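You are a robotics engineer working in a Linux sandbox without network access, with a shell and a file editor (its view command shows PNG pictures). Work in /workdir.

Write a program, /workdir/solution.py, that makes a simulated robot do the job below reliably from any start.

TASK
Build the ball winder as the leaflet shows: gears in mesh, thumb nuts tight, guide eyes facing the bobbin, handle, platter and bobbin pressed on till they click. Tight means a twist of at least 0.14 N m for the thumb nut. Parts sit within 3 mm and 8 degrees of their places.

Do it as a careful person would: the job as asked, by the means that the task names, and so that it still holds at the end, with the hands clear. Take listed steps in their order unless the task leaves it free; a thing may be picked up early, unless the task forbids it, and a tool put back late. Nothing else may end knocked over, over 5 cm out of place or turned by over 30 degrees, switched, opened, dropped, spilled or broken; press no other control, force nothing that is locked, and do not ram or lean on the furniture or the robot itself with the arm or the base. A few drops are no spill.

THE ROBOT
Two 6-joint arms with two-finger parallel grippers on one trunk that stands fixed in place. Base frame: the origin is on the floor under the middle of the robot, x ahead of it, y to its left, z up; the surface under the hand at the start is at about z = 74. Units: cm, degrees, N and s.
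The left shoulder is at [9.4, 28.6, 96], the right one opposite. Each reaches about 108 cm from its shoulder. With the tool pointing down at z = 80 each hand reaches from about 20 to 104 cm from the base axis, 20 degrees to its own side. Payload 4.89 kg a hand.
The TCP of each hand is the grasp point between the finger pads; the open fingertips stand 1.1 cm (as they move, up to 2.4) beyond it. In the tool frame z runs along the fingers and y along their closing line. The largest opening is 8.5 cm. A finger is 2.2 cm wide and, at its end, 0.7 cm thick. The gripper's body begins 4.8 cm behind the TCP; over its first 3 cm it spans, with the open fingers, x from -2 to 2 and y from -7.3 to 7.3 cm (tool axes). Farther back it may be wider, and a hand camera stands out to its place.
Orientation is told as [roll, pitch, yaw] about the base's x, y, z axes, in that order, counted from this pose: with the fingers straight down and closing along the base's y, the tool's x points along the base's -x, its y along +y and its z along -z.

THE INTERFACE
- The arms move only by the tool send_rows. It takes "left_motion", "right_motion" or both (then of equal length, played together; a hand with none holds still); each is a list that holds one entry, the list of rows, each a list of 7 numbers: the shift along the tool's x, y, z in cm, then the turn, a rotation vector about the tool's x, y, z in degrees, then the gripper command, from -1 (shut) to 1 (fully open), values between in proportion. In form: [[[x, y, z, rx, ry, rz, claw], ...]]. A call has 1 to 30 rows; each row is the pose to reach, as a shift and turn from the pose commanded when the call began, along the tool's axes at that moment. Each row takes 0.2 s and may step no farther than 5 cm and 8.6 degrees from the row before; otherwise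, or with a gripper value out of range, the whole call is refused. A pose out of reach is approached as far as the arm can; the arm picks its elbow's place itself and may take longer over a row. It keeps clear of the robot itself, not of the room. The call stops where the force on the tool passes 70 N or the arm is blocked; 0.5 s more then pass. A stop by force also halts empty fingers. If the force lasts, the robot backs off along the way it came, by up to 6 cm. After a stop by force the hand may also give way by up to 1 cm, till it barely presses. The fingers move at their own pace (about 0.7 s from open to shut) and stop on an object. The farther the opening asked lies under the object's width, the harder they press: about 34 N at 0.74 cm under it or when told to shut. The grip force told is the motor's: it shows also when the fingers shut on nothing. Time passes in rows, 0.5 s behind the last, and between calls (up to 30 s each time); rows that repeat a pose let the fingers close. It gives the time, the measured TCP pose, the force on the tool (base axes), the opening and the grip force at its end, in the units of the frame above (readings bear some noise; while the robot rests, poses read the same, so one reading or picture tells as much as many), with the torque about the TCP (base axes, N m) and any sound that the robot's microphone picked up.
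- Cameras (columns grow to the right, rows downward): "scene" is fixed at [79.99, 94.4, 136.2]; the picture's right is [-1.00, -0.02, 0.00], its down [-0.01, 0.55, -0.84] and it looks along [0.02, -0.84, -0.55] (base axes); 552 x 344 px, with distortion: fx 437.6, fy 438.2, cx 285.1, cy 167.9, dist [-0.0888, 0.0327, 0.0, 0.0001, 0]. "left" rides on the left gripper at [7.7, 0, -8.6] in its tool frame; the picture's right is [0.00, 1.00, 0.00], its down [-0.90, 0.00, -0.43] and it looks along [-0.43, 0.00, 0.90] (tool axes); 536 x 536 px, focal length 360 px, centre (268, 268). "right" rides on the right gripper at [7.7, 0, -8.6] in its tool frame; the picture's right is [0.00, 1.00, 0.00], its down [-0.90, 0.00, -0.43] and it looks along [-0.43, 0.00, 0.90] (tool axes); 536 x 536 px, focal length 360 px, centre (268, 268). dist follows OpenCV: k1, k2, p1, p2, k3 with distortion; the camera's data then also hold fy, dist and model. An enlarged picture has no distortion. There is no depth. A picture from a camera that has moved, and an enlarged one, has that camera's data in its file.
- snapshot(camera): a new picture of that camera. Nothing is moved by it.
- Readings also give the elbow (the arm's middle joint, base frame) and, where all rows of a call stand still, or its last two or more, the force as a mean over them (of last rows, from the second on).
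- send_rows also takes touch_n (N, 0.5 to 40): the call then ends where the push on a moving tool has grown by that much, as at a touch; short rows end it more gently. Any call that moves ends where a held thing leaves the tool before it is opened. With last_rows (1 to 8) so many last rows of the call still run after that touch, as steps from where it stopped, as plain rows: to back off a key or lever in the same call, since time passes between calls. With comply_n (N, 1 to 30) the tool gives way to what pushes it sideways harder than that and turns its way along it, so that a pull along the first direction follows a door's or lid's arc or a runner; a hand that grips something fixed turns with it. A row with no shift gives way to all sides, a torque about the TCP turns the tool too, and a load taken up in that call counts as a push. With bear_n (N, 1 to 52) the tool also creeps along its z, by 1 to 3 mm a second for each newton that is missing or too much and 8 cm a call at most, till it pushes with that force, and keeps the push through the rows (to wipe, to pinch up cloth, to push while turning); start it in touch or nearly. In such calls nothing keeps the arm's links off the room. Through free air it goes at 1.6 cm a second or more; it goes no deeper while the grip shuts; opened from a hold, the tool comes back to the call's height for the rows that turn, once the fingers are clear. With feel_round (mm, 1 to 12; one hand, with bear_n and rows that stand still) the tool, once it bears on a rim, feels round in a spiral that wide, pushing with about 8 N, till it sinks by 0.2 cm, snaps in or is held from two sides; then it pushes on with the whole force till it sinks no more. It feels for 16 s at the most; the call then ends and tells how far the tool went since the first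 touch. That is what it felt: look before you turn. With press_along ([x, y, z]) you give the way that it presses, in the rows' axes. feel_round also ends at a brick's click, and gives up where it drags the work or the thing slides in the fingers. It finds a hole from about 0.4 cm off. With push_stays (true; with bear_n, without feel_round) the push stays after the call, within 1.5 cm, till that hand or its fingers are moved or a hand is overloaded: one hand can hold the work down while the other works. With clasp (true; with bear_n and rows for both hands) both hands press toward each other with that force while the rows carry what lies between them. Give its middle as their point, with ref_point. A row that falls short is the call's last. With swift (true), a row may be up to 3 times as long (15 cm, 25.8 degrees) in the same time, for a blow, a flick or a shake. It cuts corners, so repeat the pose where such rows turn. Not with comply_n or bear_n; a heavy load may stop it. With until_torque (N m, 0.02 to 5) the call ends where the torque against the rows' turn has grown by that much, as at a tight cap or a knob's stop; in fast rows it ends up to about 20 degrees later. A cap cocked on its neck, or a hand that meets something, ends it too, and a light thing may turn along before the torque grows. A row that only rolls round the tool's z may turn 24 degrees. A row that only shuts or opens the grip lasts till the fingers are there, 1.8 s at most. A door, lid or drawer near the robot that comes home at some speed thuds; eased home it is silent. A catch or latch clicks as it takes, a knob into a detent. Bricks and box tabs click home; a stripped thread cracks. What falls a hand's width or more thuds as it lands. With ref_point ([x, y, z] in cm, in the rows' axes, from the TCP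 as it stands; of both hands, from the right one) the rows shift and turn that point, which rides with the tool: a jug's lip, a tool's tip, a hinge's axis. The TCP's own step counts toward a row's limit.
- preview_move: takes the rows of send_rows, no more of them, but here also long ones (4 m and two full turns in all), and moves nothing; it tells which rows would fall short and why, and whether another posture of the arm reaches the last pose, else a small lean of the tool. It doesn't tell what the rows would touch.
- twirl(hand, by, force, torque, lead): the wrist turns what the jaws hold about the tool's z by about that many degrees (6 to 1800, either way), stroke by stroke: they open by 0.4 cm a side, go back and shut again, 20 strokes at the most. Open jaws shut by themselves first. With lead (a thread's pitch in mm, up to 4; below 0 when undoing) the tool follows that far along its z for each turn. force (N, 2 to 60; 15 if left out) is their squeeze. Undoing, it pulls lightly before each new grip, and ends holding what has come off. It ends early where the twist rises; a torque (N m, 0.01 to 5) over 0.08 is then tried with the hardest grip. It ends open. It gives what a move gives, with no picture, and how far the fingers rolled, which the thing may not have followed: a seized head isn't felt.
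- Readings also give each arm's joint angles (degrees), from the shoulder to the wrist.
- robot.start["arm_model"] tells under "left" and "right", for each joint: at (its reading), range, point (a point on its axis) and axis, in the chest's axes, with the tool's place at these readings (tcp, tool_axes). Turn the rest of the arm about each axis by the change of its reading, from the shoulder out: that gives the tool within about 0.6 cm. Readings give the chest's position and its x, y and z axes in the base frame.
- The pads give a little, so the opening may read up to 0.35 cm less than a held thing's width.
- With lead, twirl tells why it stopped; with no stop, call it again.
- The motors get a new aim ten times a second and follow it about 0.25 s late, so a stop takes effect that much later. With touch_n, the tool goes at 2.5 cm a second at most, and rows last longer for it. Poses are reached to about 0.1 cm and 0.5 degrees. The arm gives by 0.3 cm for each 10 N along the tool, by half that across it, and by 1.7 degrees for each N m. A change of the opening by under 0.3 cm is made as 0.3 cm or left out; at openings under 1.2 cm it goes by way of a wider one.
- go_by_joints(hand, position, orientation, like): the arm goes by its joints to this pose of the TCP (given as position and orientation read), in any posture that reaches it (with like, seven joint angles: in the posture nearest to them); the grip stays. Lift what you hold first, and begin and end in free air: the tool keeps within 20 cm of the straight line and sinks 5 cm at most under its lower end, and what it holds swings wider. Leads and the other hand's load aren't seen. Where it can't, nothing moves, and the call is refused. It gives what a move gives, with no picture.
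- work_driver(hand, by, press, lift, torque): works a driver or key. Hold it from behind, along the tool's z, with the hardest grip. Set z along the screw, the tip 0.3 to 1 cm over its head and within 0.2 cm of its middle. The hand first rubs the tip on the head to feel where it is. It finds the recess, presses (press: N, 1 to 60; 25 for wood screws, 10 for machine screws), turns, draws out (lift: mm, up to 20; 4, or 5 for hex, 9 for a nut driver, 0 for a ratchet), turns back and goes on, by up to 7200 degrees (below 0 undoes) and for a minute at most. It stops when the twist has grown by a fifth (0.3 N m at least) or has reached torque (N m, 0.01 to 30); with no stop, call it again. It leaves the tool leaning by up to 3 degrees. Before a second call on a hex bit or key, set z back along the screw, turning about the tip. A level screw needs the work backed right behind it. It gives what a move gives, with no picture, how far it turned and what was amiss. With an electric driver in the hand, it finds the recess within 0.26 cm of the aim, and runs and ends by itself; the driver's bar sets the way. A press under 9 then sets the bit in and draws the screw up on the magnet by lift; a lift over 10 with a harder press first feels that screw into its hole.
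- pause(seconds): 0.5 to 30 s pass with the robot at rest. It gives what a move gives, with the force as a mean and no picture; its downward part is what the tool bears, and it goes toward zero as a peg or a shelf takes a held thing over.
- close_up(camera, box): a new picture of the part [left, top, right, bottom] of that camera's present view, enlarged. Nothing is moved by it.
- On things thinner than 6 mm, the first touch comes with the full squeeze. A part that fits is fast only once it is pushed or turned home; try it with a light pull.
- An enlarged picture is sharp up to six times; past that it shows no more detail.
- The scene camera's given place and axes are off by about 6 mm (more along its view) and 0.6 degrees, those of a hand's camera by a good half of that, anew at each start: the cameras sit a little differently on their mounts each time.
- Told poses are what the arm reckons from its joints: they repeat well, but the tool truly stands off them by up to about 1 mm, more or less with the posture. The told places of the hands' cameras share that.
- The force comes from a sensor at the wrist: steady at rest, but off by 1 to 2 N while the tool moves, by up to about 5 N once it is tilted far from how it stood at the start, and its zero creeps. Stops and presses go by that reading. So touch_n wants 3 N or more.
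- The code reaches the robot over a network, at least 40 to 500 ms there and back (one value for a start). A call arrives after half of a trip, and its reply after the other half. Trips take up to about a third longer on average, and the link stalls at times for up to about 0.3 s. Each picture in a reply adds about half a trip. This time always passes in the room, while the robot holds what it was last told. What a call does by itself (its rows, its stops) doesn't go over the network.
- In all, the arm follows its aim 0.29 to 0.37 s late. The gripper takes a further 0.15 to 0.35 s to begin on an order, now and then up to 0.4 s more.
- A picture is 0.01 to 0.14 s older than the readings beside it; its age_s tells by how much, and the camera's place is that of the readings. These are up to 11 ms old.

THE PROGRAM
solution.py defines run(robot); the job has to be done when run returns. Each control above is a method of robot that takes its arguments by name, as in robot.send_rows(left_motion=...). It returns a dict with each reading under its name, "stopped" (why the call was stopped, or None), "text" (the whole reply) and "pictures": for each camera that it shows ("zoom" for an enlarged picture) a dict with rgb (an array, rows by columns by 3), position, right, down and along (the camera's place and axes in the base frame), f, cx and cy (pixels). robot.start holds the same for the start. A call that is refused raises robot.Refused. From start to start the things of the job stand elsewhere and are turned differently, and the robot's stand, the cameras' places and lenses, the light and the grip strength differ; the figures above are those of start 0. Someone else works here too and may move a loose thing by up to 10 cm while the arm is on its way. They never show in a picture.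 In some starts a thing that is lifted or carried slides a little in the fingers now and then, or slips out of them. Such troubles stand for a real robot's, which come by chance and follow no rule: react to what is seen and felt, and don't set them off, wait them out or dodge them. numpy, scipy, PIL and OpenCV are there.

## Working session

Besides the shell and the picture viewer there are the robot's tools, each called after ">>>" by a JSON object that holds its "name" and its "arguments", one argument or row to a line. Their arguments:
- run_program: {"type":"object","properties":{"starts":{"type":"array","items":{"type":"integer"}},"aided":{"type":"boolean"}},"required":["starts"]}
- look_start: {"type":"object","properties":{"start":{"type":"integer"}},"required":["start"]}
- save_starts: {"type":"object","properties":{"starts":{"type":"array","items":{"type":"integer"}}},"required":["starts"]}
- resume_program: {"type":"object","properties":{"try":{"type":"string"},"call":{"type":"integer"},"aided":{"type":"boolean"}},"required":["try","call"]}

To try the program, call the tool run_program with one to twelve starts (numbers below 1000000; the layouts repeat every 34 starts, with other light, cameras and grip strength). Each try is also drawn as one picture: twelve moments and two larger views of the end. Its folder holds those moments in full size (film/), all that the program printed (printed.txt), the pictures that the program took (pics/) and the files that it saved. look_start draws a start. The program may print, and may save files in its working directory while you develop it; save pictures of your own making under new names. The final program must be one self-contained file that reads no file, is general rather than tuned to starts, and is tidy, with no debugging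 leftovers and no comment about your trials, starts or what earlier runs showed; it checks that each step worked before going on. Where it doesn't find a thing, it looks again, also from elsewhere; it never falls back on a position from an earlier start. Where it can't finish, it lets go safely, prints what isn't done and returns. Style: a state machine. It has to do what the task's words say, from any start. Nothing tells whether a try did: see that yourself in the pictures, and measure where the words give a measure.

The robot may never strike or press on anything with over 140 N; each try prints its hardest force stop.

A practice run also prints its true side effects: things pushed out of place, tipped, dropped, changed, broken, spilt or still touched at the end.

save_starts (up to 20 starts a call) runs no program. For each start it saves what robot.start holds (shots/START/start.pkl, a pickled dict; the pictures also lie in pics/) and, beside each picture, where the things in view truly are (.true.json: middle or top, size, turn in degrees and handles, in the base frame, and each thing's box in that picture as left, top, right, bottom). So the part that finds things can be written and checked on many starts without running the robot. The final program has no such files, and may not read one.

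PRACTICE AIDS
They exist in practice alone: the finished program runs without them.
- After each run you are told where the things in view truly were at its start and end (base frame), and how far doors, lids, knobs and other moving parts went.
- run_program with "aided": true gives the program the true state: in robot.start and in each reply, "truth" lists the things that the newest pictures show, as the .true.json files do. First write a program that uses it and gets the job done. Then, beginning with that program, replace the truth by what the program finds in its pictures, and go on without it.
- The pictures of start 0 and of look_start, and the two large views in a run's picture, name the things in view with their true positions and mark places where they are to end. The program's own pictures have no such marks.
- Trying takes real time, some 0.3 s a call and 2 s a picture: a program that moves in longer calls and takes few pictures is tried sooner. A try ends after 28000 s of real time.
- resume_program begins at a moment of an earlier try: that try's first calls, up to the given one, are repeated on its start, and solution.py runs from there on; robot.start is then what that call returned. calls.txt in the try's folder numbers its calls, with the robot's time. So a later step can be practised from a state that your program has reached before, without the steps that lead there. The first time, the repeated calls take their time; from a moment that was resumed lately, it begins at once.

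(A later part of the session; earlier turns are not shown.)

View /tmp/a.png

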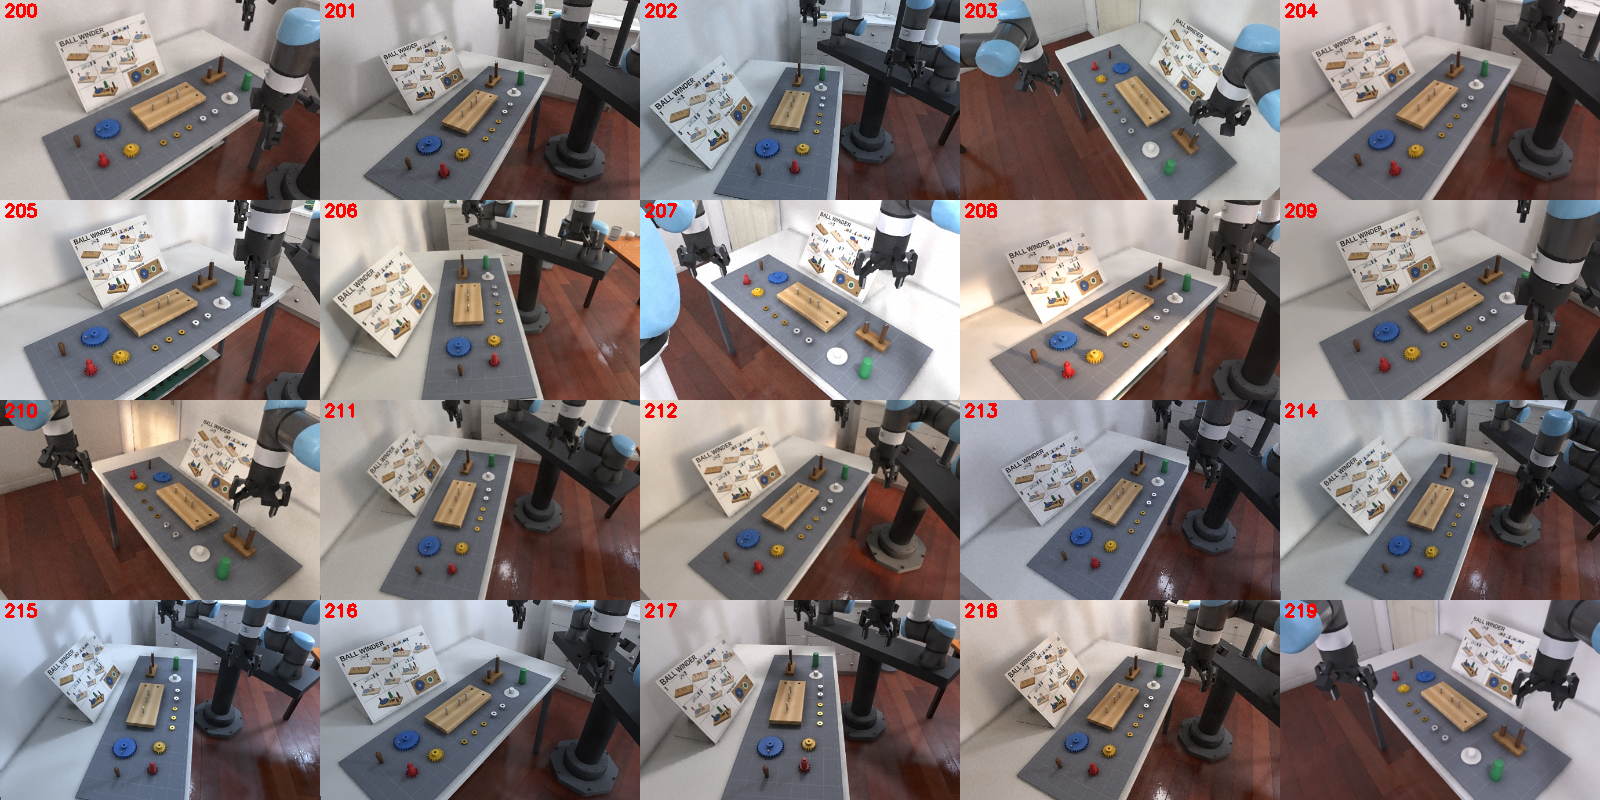

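>>> {"name": "run_program", "arguments": {
  "starts": [111,202,207,208,210,215]
}}

```text
start 111: the program ran to its end; ended at 665 s after 362 calls; force stops 0; side effects: bw short is still touched; picture: runs/013_start111/film.png
truly, at the start (base frame, cm): winder base middle [84.2, 11.9, 78.0], turned -135.0 degrees; thrust collar middle [83.5, 31.0, 75.0], turned -135.0 degrees; thrust collar middle [79.3, 26.8, 75.0], turned -135.0 degrees; thrust collar middle [75.0, 22.5, 75.0], turned -135.0 degrees; crank gear middle [105.4, 27.5, 75.8], turned -135.0 degrees; idler gear middle [94.1, 36.0, 75.7], turned -135.0 degrees; spindle pinion middle [101.9, 42.3, 77.2], turned -135.0 degrees; short yarn guide middle [68.3, -8.2, 79.1], turned -135.0 degrees; tall yarn guide middle [63.4, -13.2, 81.1], turned -135.0 degrees; thumb nut middle [70.1, 17.6, 75.3], turned -135.0 degrees; thumb nut middle [65.5, 13.0, 75.3], turned -135.0 degrees; crank handle middle [113.2, 36.7, 77.3], turned -135.0 degrees; bobbin platter middle [59.1, 3.1, 76.0], turned -135.0 degrees; winder bobbin middle [51.7, -5.0, 78.7], turned -135.0 degrees; guide block middle [65.8, -10.7, 75.6], turned -135.0 degrees; grey project board middle [82.1, 14.1, 74.3], turned -135.0 degrees
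truly, at the end (base frame, cm): winder base middle [84.2, 11.9, 78.0], turned -135.0 degrees; thrust collar middle [83.5, 31.0, 75.0], turned -135.0 degrees; crank gear middle [89.7, 17.4, 79.4], turned -137.0 degrees; idler gear middle [94.1, 36.0, 75.7], turned -135.0 degrees; spindle pinion middle [81.2, 8.9, 80.8], turned -134.0 degrees; short yarn guide middle [59.0, 0.3, 75.4], turned 121.0 degrees; tall yarn guide middle [78.0, 1.0, 81.9], turned -135.0 degrees; thumb nut middle [70.1, 17.6, 75.3], turned -135.0 degrees; thumb nut middle [65.5, 13.0, 75.3], turned -135.0 degrees; crank handle middle [92.1, 19.7, 81.9], turned -160.0 degrees; bobbin platter middle [81.2, 8.9, 83.9], turned -139.0 degrees; winder bobbin middle [81.2, 8.9, 87.0], turned -141.0 degrees; guide block middle [65.8, -10.7, 75.6], turned -135.0 degrees; grey project board middle [82.1, 14.1, 74.3], turned -135.0 degrees
cpu 95

start 202: the program ran to its end; ended at 594 s after 332 calls; force stops 0; side effects: bw short is still touched; picture: runs/013_start202/film.png
truly, at the start (base frame, cm): winder base middle [79.9, 6.9, 78.0], turned -135.0 degrees; thrust collar middle [79.2, 26.0, 75.0], turned -135.0 degrees; thrust collar middle [75.0, 21.7, 75.0], turned -135.0 degrees; thrust collar middle [70.7, 17.5, 75.0], turned -135.0 degrees; crank gear middle [101.1, 22.3, 75.8], turned -135.0 degrees; idler gear middle [89.9, 30.9, 75.7], turned -135.0 degrees; spindle pinion middle [97.7, 37.2, 77.2], turned -135.0 degrees; short yarn guide middle [63.8, -13.2, 79.1], turned -135.0 degrees; tall yarn guide middle [58.9, -18.1, 81.1], turned -135.0 degrees; thumb nut middle [65.7, 12.6, 75.3], turned -135.0 degrees; thumb nut middle [61.1, 8.0, 75.3], turned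 -135.0 degrees; crank handle middle [109.0, 31.5, 77.3], turned -135.0 degrees; bobbin platter middle [54.7, -1.9, 76.0], turned -135.0 degrees; winder bobbin middle [47.2, -9.9, 78.7], turned -135.0 degrees; guide block middle [61.4, -15.7, 75.6], turned -135.0 degrees
truly, at the end (base frame, cm): winder base middle [79.9, 6.9, 78.0], turned -135.0 degrees; thrust collar middle [79.2, 26.0, 75.0], turned -135.0 degrees; crank gear middle [85.4, 12.3, 79.4], turned -137.0 degrees; idler gear middle [89.9, 30.9, 75.7], turned -135.0 degrees; spindle pinion middle [76.8, 3.8, 80.8], turned -133.0 degrees; short yarn guide middle [51.6, -10.2, 75.4], turned 136.0 degrees; tall yarn guide middle [73.6, -4.1, 81.9], turned -136.0 degrees; thumb nut middle [65.7, 12.6, 75.3], turned -135.0 degrees; thumb nut middle [61.1, 8.0, 75.3], turned -135.0 degrees; crank handle middle [87.8, 14.6, 81.9], turned -143.0 degrees; bobbin platter middle [76.8, 3.8, 83.9], turned -138.0 degrees; winder bobbin middle [76.8, 3.8, 87.0], turned -138.0 degrees; guide block middle [61.4, -15.7, 75.6], turned -135.0 degrees; grey project board middle [77.7, 9.0, 74.3], turned -135.0 degrees
cpu 58

start 207: the program ran to its end; ended at 550 s after 307 calls; force stops 0; side effects: bw tall is still touched; picture: runs/013_start207/film.png
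truly, at the start (base frame, cm): winder base middle [82.6, 10.4, 78.0], turned -135.0 degrees; thrust collar middle [82.0, 29.5, 75.0], turned -135.0 degrees; thrust collar middle [77.8, 25.2, 75.0], turned -135.0 degrees; thrust collar middle [73.5, 21.0, 75.0], turned -135.0 degrees; crank gear middle [103.9, 25.8, 75.8], turned -135.0 degrees; idler gear middle [92.6, 34.4, 75.7], turned -135.0 degrees; spindle pinion middle [100.4, 40.7, 77.2], turned -135.0 degrees; short yarn guide middle [66.7, -9.7, 79.1], turned -135.0 degrees; tall yarn guide middle [61.7, -14.7, 81.1], turned -135.0 degrees; thumb nut middle [68.5, 16.1, 75.3], turned -135.0 degrees; thumb nut middle [63.9, 11.5, 75.3], turned -135.0 degrees; crank handle middle [111.7, 35.0, 77.3], turned -135.0 degrees; bobbin platter middle [57.5, 1.6, 76.0], turned -135.0 degrees; winder bobbin middle [50.1, -6.5, 78.7], turned -135.0 degrees; guide block middle [64.2, -12.2, 75.6], turned -135.0 degrees; grey project board middle [80.5, 12.5, 74.3], turned -135.0 degrees
truly, at the end (base frame, cm): winder base middle [82.6, 10.4, 78.0], turned -135.0 degrees; crank gear middle [88.2, 15.8, 79.4], turned -136.0 degrees; spindle pinion middle [79.6, 7.3, 80.8], turned -130.0 degrees; short yarn guide middle [66.7, -9.7, 79.1], turned -135.0 degrees; tall yarn guide middle [51.5, -3.8, 80.7], turned 90.0 degrees; bobbin platter middle [79.6, 7.3, 83.9], turned -135.0 degrees; winder bobbin middle [79.6, 7.3, 87.0], turned -137.0 degrees; guide block middle [64.2, -12.2, 75.6], turned -135.0 degrees; grey project board middle [80.5, 12.5, 74.3], turned -135.0 degrees
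cpu 61

start 208: the program ran to its end; ended at 170 s after 97 calls; force stops 0; side effects: bw pinion is still touched; picture: runs/013_start208/film.png
truly, at the start (base frame, cm): winder base middle [84.2, 11.9, 78.0], turned -135.0 degrees; thrust collar middle [83.5, 31.0, 75.0], turned -135.0 degrees; thrust collar middle [79.3, 26.8, 75.0], turned -135.0 degrees; thrust collar middle [75.0, 22.5, 75.0], turned -135.0 degrees; crank gear middle [105.4, 27.5, 75.8], turned -135.0 degrees; idler gear middle [94.1, 36.0, 75.7], turned -135.0 degrees; spindle pinion middle [101.9, 42.3, 77.2], turned -135.0 degrees; short yarn guide middle [68.3, -8.2, 79.1], turned -135.0 degrees; tall yarn guide middle [63.4, -13.2, 81.1], turned -135.0 degrees; thumb nut middle [70.1, 17.6, 75.3], turned -135.0 degrees; thumb nut middle [65.5, 13.0, 75.3], turned -135.0 degrees; crank handle middle [113.2, 36.7, 77.3], turned -135.0 degrees; bobbin platter middle [59.1, 3.1, 76.0], turned -135.0 degrees; winder bobbin middle [51.7, -5.0, 78.7], turned -135.0 degrees; guide block middle [65.8, -10.7, 75.6], turned -135.0 degrees; grey project board middle [82.1, 14.1, 74.3], turned -135.0 degrees
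truly, at the end (base frame, cm): winder base middle [84.2, 11.9, 78.0], turned -135.0 degrees; thrust collar middle [83.5, 31.0, 75.0], turned -135.0 degrees; thrust collar middle [81.2, 8.8, 77.8], turned -143.0 degrees; crank gear middle [105.4, 27.5, 75.8], turned -135.0 degrees; idler gear middle [94.1, 36.0, 75.7], turned -135.0 degrees; spindle pinion middle [77.1, 24.6, 77.8], turned 115.0 degrees; short yarn guide middle [68.3, -8.2, 79.1], turned -135.0 degrees; tall yarn guide middle [63.4, -13.2, 81.1], turned -135.0 degrees; crank handle middle [113.2, 36.7, 77.3], turned -135.0 degrees; bobbin platter middle [59.1, 3.1, 76.0], turned -135.0 degrees; winder bobbin middle [51.7, -5.0, 78.7], turned -135.0 degrees; grey project board middle [82.1, 14.1, 74.3], turned -135.0 degrees; guide block middle [65.8, -10.7, 75.6], turned -135.0 degrees; winder leaflet middle [109.5, -5.9, 87.3], turned -129.0 degrees
cpu 28

start 210: the program ran to its end; ended at 556 s after 349 calls; force stops 0; side effects: none; picture: runs/013_start210/film.png
truly, at the start (base frame, cm): winder base middle [84.2, 11.9, 78.0], turned -135.0 degrees; thrust collar middle [83.5, 31.0, 75.0], turned -135.0 degrees; thrust collar middle [79.3, 26.8, 75.0], turned -135.0 degrees; thrust collar middle [75.0, 22.5, 75.0], turned -135.0 degrees; crank gear middle [105.4, 27.5, 75.8], turned -135.0 degrees; idler gear middle [94.1, 36.0, 75.7], turned -135.0 degrees; spindle pinion middle [101.9, 42.3, 77.2], turned -135.0 degrees; short yarn guide middle [68.3, -8.2, 79.1], turned -135.0 degrees; tall yarn guide middle [63.4, -13.2, 81.1], turned -135.0 degrees; thumb nut middle [70.1, 17.6, 75.3], turned -135.0 degrees; thumb nut middle [65.5, 13.0, 75.3], turned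 -135.0 degrees; crank handle middle [113.2, 36.7, 77.3], turned -135.0 degrees; bobbin platter middle [59.1, 3.1, 76.0], turned -135.0 degrees; winder bobbin middle [51.7, -5.0, 78.7], turned -135.0 degrees; guide block middle [65.8, -10.7, 75.6], turned -135.0 degrees; grey project board middle [82.1, 14.1, 74.3], turned -135.0 degrees
truly, at the end (base frame, cm): winder base middle [84.2, 11.9, 78.0], turned -135.0 degrees; thrust collar middle [83.5, 31.0, 75.0], turned -135.0 degrees; crank gear middle [89.7, 17.4, 79.4], turned -137.0 degrees; idler gear middle [94.1, 36.0, 75.7], turned -135.0 degrees; spindle pinion middle [81.2, 8.9, 80.8], turned -132.0 degrees; short yarn guide middle [73.2, 5.7, 79.9], turned -135.0 degrees; tall yarn guide middle [78.1, 0.9, 81.9], turned 45.0 degrees; thumb nut middle [70.1, 17.6, 75.3], turned -135.0 degrees; thumb nut middle [65.5, 13.0, 75.3], turned -135.0 degrees; crank handle middle [92.1, 19.7, 81.9], turned -165.0 degrees; bobbin platter middle [81.2, 8.9, 83.9], turned -137.0 degrees; winder bobbin middle [81.2, 8.9, 87.0], turned -139.0 degrees
left []
cpu 60

start 215: the program ran to its end; ended at 199 s after 115 calls; force stops 0; side effects: bw pinion is still touched; picture: runs/013_start215/film.png
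truly, at the start (base frame, cm): winder base middle [84.0, 11.8, 78.0], turned -135.0 degrees; thrust collar middle [83.2, 30.9, 75.0], turned -135.0 degrees; thrust collar middle [79.0, 26.6, 75.0], turned -135.0 degrees; thrust collar middle [74.8, 22.3, 75.0], turned -135.0 degrees; crank gear middle [105.1, 27.5, 75.8], turned -135.0 degrees; idler gear middle [93.7, 35.9, 75.7], turned -135.0 degrees; spindle pinion middle [101.5, 42.3, 77.2], turned -135.0 degrees; short yarn guide middle [68.3, -8.5, 79.1], turned -135.0 degrees; tall yarn guide middle [63.4, -13.5, 81.1], turned -135.0 degrees; thumb nut middle [69.8, 17.3, 75.3], turned -135.0 degrees; thumb nut middle [65.3, 12.7, 75.3], turned -135.0 degrees; crank handle middle [112.8, 36.8, 77.3], turned -135.0 degrees; bobbin platter middle [59.0, 2.8, 76.0], turned -135.0 degrees; winder bobbin middle [51.6, -5.4, 78.7], turned -135.0 degrees; guide block middle [65.8, -11.0, 75.6], turned -135.0 degrees; grey project board middle [81.9, 13.9, 74.3], turned -135.0 degrees
truly, at the end (base frame, cm): winder base middle [84.0, 11.8, 78.0], turned -135.0 degrees; thrust collar middle [83.2, 30.9, 75.0], turned -135.0 degrees; thrust collar middle [89.5, 17.4, 77.8], turned -129.0 degrees; thrust collar middle [81.0, 8.7, 77.8], turned -82.0 degrees; crank gear middle [105.1, 27.5, 75.8], turned -135.0 degrees; idler gear middle [93.7, 35.9, 75.7], turned -135.0 degrees; spindle pinion middle [76.9, 24.4, 76.6], turned 59.0 degrees; tall yarn guide middle [63.4, -13.5, 81.1], turned -135.0 degrees; thumb nut middle [69.8, 17.3, 75.3], turned -135.0 degrees; thumb nut middle [65.3, 12.7, 75.3], turned -135.0 degrees; crank handle middle [112.8, 36.8, 77.3], turned -135.0 degrees; bobbin platter middle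 [59.0, 2.8, 76.0], turned -135.0 degrees; grey project board middle [81.9, 13.9, 74.3], turned -135.0 degrees; guide block middle [65.8, -11.0, 75.6], turned -135.0 degrees; winder leaflet middle [101.4, -14.6, 87.3], turned -137.0 degrees
cpu 37
```

```bash
cd /workdir && for d in runs/013_*; do echo "=== $d"; tail -n 14 $d/log.txt | cut -c1-220; done
```

```text
=== runs/013_start111
  File "solution.py", line 1717, in set_down
    self.put_aside()
    ~~~~~~~~~~~~~~^^
  File "solution.py", line 1712, in put_aside
    arm.feel_to(goal.shifted(-1.0 * UP), TOUCH)
    ~~~~~~~~~~~^^^^^^^^^^^^^^^^^^^^^^^^^^^^^^^^
  File "solution.py", line 1783, in new
    r=old(s,*a,**k); fn(s,r,*a); return r
                     ~~^^^^^^^^
  File "solution.py", line 1818, in <lambda>
    _after(Arm,'feel_to',lambda s,r,*a:log('   felt',r,'off goal',s.measured.p-_B[0].goal.p,_aim(s.aim)))
                                                                               ^^^^^^^^^^^^
AttributeError: 'NoneType' object has no attribute 'p'

=== runs/013_start202
  File "solution.py", line 1717, in set_down
    self.put_aside()
    ~~~~~~~~~~~~~~^^
  File "solution.py", line 1712, in put_aside
    arm.feel_to(goal.shifted(-1.0 * UP), TOUCH)
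    ~~~~~~~~~~~^^^^^^^^^^^^^^^^^^^^^^^^^^^^^^^^
  File "solution.py", line 1783, in new
    r=old(s,*a,**k); fn(s,r,*a); return r
                     ~~^^^^^^^^
  File "solution.py", line 1818, in <lambda>
    _after(Arm,'feel_to',lambda s,r,*a:log('   felt',r,'off goal',s.measured.p-_B[0].goal.p,_aim(s.aim)))
                                                                               ^^^^^^^^^^^^
AttributeError: 'NoneType' object has no attribute 'p'

=== runs/013_start207
  File "solution.py", line 1717, in set_down
    self.put_aside()
    ~~~~~~~~~~~~~~^^
  File "solution.py", line 1712, in put_aside
    arm.feel_to(goal.shifted(-1.0 * UP), TOUCH)
    ~~~~~~~~~~~^^^^^^^^^^^^^^^^^^^^^^^^^^^^^^^^
  File "solution.py", line 1783, in new
    r=old(s,*a,**k); fn(s,r,*a); return r
                     ~~^^^^^^^^
  File "solution.py", line 1818, in <lambda>
    _after(Arm,'feel_to',lambda s,r,*a:log('   felt',r,'off goal',s.measured.p-_B[0].goal.p,_aim(s.aim)))
                                                                               ^^^^^^^^^^^^
AttributeError: 'NoneType' object has no attribute 'p'

=== runs/013_start208
  File "solution.py", line 1717, in set_down
    self.put_aside()
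    ~~~~~~~~~~~~~~^^
  File "solution.py", line 1712, in put_aside
    arm.feel_to(goal.shifted(-1.0 * UP), TOUCH)
    ~~~~~~~~~~~^^^^^^^^^^^^^^^^^^^^^^^^^^^^^^^^
  File "solution.py", line 1783, in new
    r=old(s,*a,**k); fn(s,r,*a); return r
                     ~~^^^^^^^^
  File "solution.py", line 1818, in <lambda>
    _after(Arm,'feel_to',lambda s,r,*a:log('   felt',r,'off goal',s.measured.p-_B[0].goal.p,_aim(s.aim)))
                                                                               ^^^^^^^^^^^^
AttributeError: 'NoneType' object has no attribute 'p'

=== runs/013_start210
 539.4    felt True off goal [-0.06 -0.    1.55] [72.98  5.89 84.07] y-45.1 t-4.1
 539.4 #339 SETTLE short yarn guide
 542.7      #340 send_rows {'bear_n': 8.0} [73.07, 5.83, 82.49] F [-0.1, -0.4, 6.4] w 1.47 []
 542.7    pressed [ 0.03 -0.06 -0.03]
 542.7 #340 PRESS short yarn guide
 544.4      #341 send_rows {'bear_n': 10.0} [73.07, 5.82, 82.48] F [-2.3, 1.1, 11.1] w 1.47 []
 544.4    pressed [ 0.03 -0.07 -0.04]
 544.4 #341 RELEASE short yarn guide
 547.3 #343 INSPECT short yarn guide
 551.5    base winder base [-0.01 -0.02  0.  ] h-0.0 l0.0 e0.99 f0.89 shift 0.02
 551.5    gears [1.7, 0.3]
 551.5    sits True short yarn guide [12.26 -3.34  1.08] h0.4 l0.3 e0.93 f0.86 [ 0.06  0.06 -0.12]
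 551.5 #347 WITHDRAW 
 555.8 PRINT The ball winder is built.
=== runs/013_start215
  File "solution.py", line 1717, in set_down
    self.put_aside()
    ~~~~~~~~~~~~~~^^
  File "solution.py", line 1712, in put_aside
    arm.feel_to(goal.shifted(-1.0 * UP), TOUCH)
    ~~~~~~~~~~~^^^^^^^^^^^^^^^^^^^^^^^^^^^^^^^^
  File "solution.py", line 1783, in new
    r=old(s,*a,**k); fn(s,r,*a); return r
                     ~~^^^^^^^^
  File "solution.py", line 1818, in <lambda>
    _after(Arm,'feel_to',lambda s,r,*a:log('   felt',r,'off goal',s.measured.p-_B[0].goal.p,_aim(s.aim)))
                                                                               ^^^^^^^^^^^^
AttributeError: 'NoneType' object has no attribute 'p'
```

```bash
cd /workdir && wc -l src/*.py dev/wrap.py dev/h_drop.py && cat dev/wrap.py && cat dev/h_drop.py && cat dev/build.sh
```

```text
  252 src/a_model.py
  479 src/b_vision.py
  238 src/c_arm.py
  305 src/d_plan.py
  168 src/e_scout.py
  312 src/f_build.py
   72 dev/wrap.py
   42 dev/h_drop.py
 1868 total

# ---- dev wrapper ----
import pickle, time, traceback
np.set_printoptions(precision=2, suppress=True, linewidth=200)
_LOG=[];_REC=[];_T=[0.0];_print=print
def log(*a): _LOG.append(f'{_T[0]:6.1f} '+' '.join(str(x) for x in a))
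def print(*a): log('PRINT',*a); _print(f'{_T[0]:.0f}',*a)
class _Proxy:
    def __init__(s,r): s._r=r; s.start=r.start; s.Refused=r.Refused; s._keep('start',{},r.start)
    def _keep(s,n,k,r):
        q=dict(r); q['pictures']={c:{a:b for a,b in p.items() if a!='rgb'} for c,p in r.get('pictures',{}).items()}; _REC.append((n,k,q)); _T[0]=r.get('t',_T[0])
    def __getattr__(s,n):
        def f(**k):
            r=getattr(s._r,n)(**k); s._keep(n,k,r)
            ex=[l[:130] for l in r['text'].split('\n') if l.startswith(('stopped','heard','fingers','felt')) or (n in('send_rows','twirl') and not l.startswith(('left','right','chest','t:','strokes','truth')))]
            if ex or 'bear_n' in k: log('     #%d'%(len(_REC)-1),n,{a:b for a,b in k.items() if 'motion' not in a and a not in('press_along','hand')},r.get('left_position'),'F',r.get('left_wrist_force'),'w',r.get('left_gripper_width'),[e.replace('(left hand): the force on the tool changed by as much as was asked','TOUCH').split('; the commanded')[0] for e in ex])
            return r
        return f
_B=[None]
def _th(t):
    if t is None: return 'None'
    q=_B[0].bench.site.inverse()@t.pose
    return f'{t.kind.name} {q.p} h{q.heading:.1f} l{q.lean:.1f} e{t.edges:.2f} f{t.fill:.2f}'
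def _aim(a): return 'None' if a is None else f'{a.p} y{a.yaw:.1f} t{a.tilt:.1f}'
def _held(h): return 'None' if h is None else f'{h.pose.p} slant {slant(h):.1f} spin {h.pose.heading:.1f}'
def _after(cls,name,fn):
    old=getattr(cls,name)
    def new(s,*a,**k):
        r=old(s,*a,**k); fn(s,r,*a); return r
    setattr(cls,name,new)
def _state(name):
    old=getattr(Builder,name)
    def new(s):
        _B[0]=s; log(f'#{len(_REC)-1}',name.upper(),s.kind.name if s.todo else '');return old(s)
    setattr(Builder,name,new)
for _s in State:
    if _s is not State.DONE: _state(_s.name.lower())
_FITS=[];_fit=fit
def fit(*a,**k):
    r=_fit(*a,**k);_FITS.append(r);del _FITS[:-60];return r
_cal=calibrate
def calibrate(v,b):
    r=_cal(v,b);log('   cal',r[0].p,Rotation.from_matrix(r[0].R).as_rotvec(degrees=True),r[1].pose.p,round(r[1].pose.heading,2),'misfit %.2f'%r[2],np.array([judged([x],r[1]).edges for x in v]));return r
_sits=sits_at
def sits_at(t,seat,*a):
    r=_sits(t,seat,*a)
    if a and not r and norm(t.pose.p-seat.p)>5: return r
    log('   sits',r,_th(t),(seat.inverse()@t.pose).p);return r
_after(Scout,'survey',lambda s,r,*a:[log('   tint',s.arm.tint)]+[log('   seen',_th(t)) for t in [s.bench.mat,s.bench.block]+s.bench.loose])
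_after(Scout,'base_in',lambda s,r,*a:log('   base',_th(r[0]),'shift %.2f'%r[1]))
_after(Scout,'overlook',lambda s,r:log('   gears',[round(p.heading,1).item() for k,p in s.bench.built.items() if k.kind.teeth]))
_any=fit_anyhow
def fit_anyhow(*a):
    r=_any(*a);log('   anyhow',_th(r));return r
_hp=Scout.held_part
def _held_part(s):
    _FITS.clear();h=s.arm.held;r=_hp(s);log('   held',_held(h),'->',_held(r),'e%.2f/%.2f'%(_FITS[0].edges,max(f.edges for f in _FITS)));return r
Scout.held_part=_held_part
_fp=Builder.follow_part
def _follow(s,l):
    try: _fp(s,l)
    finally: log('   follow',_th(s.part),'goal',_aim(s.goal))
Builder.follow_part=_follow
_after(Arm,'feel_to',lambda s,r,*a:log('   felt',r,'off goal',s.measured.p-_B[0].goal.p,_aim(s.aim)))
_after(Arm,'press',lambda s,r,*a:log('   pressed',s.measured.p-_B[0].goal.p))
def _hook(): pass
def run(robot):
    t0=time.process_time()
    try: _hook(); Builder(_Proxy(robot)).run()
    except Exception: print(traceback.format_exc()[-1500:])
    finally:
        open('log.txt','w').write('\n'.join(_LOG)+'\n'); pickle.dump(_REC,open('rec.pkl','wb')); _print('cpu %.0f'%(time.process_time()-t0))

def _leaflet(s):
    r=s.robot._r;v=View(r.start['pictures']['scene']);px=v.project(s.bench.site(box((-26,33),(20,36),(0,26))))
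    lo=np.clip(px.min(0),0,None).astype(int);hi=np.minimum(px.max(0),v.shape[::-1]).astype(int)
    try: cv2.imwrite('leaflet.png',r.close_up(camera='scene',box=[int(x) for x in(*lo,*hi)])['pictures']['zoom']['rgb'][:,:,::-1])
    except Exception as e: log('leaflet',e)
def _dropper(plan,order=None):
    """plan(rng) -> {step index: drops}"""
    global print
    def print(*a): log('PRINT',*a)
    init=Builder.__init__
    def new_init(s,robot):
        init(s,robot);s.rng=np.random.default_rng(int(robot.start['pictures']['scene']['rgb'].sum())%100000);s.drops=plan(s.rng);s.todo=[STEPS[i] for i in s.drops];s.res=[]
    Builder.__init__=new_init
    carry=Builder.carry
    def new_carry(s):
        i=STEPS.index(s.todo[0])
        if s.drops[i]:
            s.drops[i]-=1;arm=s.arm;P=s.planner
            g=P.best(P.seatings(arm.held,s.seat),s.kind,arm.aim.yaw)[1]
            if g is not None:
                c=P.route(g.shifted(UP*(s.kind.entry+1.5)),WIDE_OPEN);f=s.rng.uniform(-.5,.8)
                if f<0: way=arm.aim.way_to(arm.aim.at_height(c[0].p[2]+f*(c[0].p[2]-arm.aim.p[2])),2.0);arm.send(way);way=way[-1:]
                else:
                    arm.move(c[0],2.0);way=arm.aim.way_to(c[1],3.5);n=max(1,int(f*len(way)));way=way[:n+2]
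                    if len(way)>5: arm.send(way[:-5]);way=way[-5:]
                log('   DROP f %.2f'%f);h=arm.held;arm.held=None;arm.opening=arm.width+0.7;arm.send(way+way[-1:]);arm.rise(3.0);arm.held=h;arm.grip(SHUT)
                log('   (still held)')
        return carry(s)
    Builder.carry=new_carry
    sb=Builder.after_setback
    def new_sb(s,state,trouble):
        n=sb(s,state,trouble)
        if s.setbacks>7 and len(s.todo)>1 and not s.arm.held:
            k=s.todo.pop(0).kind;_print('GAVE UP',k.name);s.setbacks=0
            s.todo=[t for t in s.todo if t.kind not in {PINION:(PLATTER,BOBBIN),PLATTER:(BOBBIN,),CRANK:(HANDLE,NUT)}.get(k,())]
            return State.RECOVER if s.todo else State.WITHDRAW
        return n
    Builder.after_setback=new_sb
    _after(Builder,'withdraw',lambda s,r:_print('left',[t.kind.name for t in s.todo]))
    _after(Builder,'find_base',lambda s,r:_leaflet(s))
_after(Planner,'pinch',lambda s,r,*a:log('   pinch',_aim(r[0]),r[1]))
#!/bin/sh
# build.sh [final | dev [extra.py]]
cd /workdir; cat src/[a-f]_*.py > solution.py
[ "$1" = final ] || cat dev/wrap.py $2 >> solution.py
python3 -c "import ast;ast.parse(open('/workdir/solution.py').read())" && wc -l solution.py
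```

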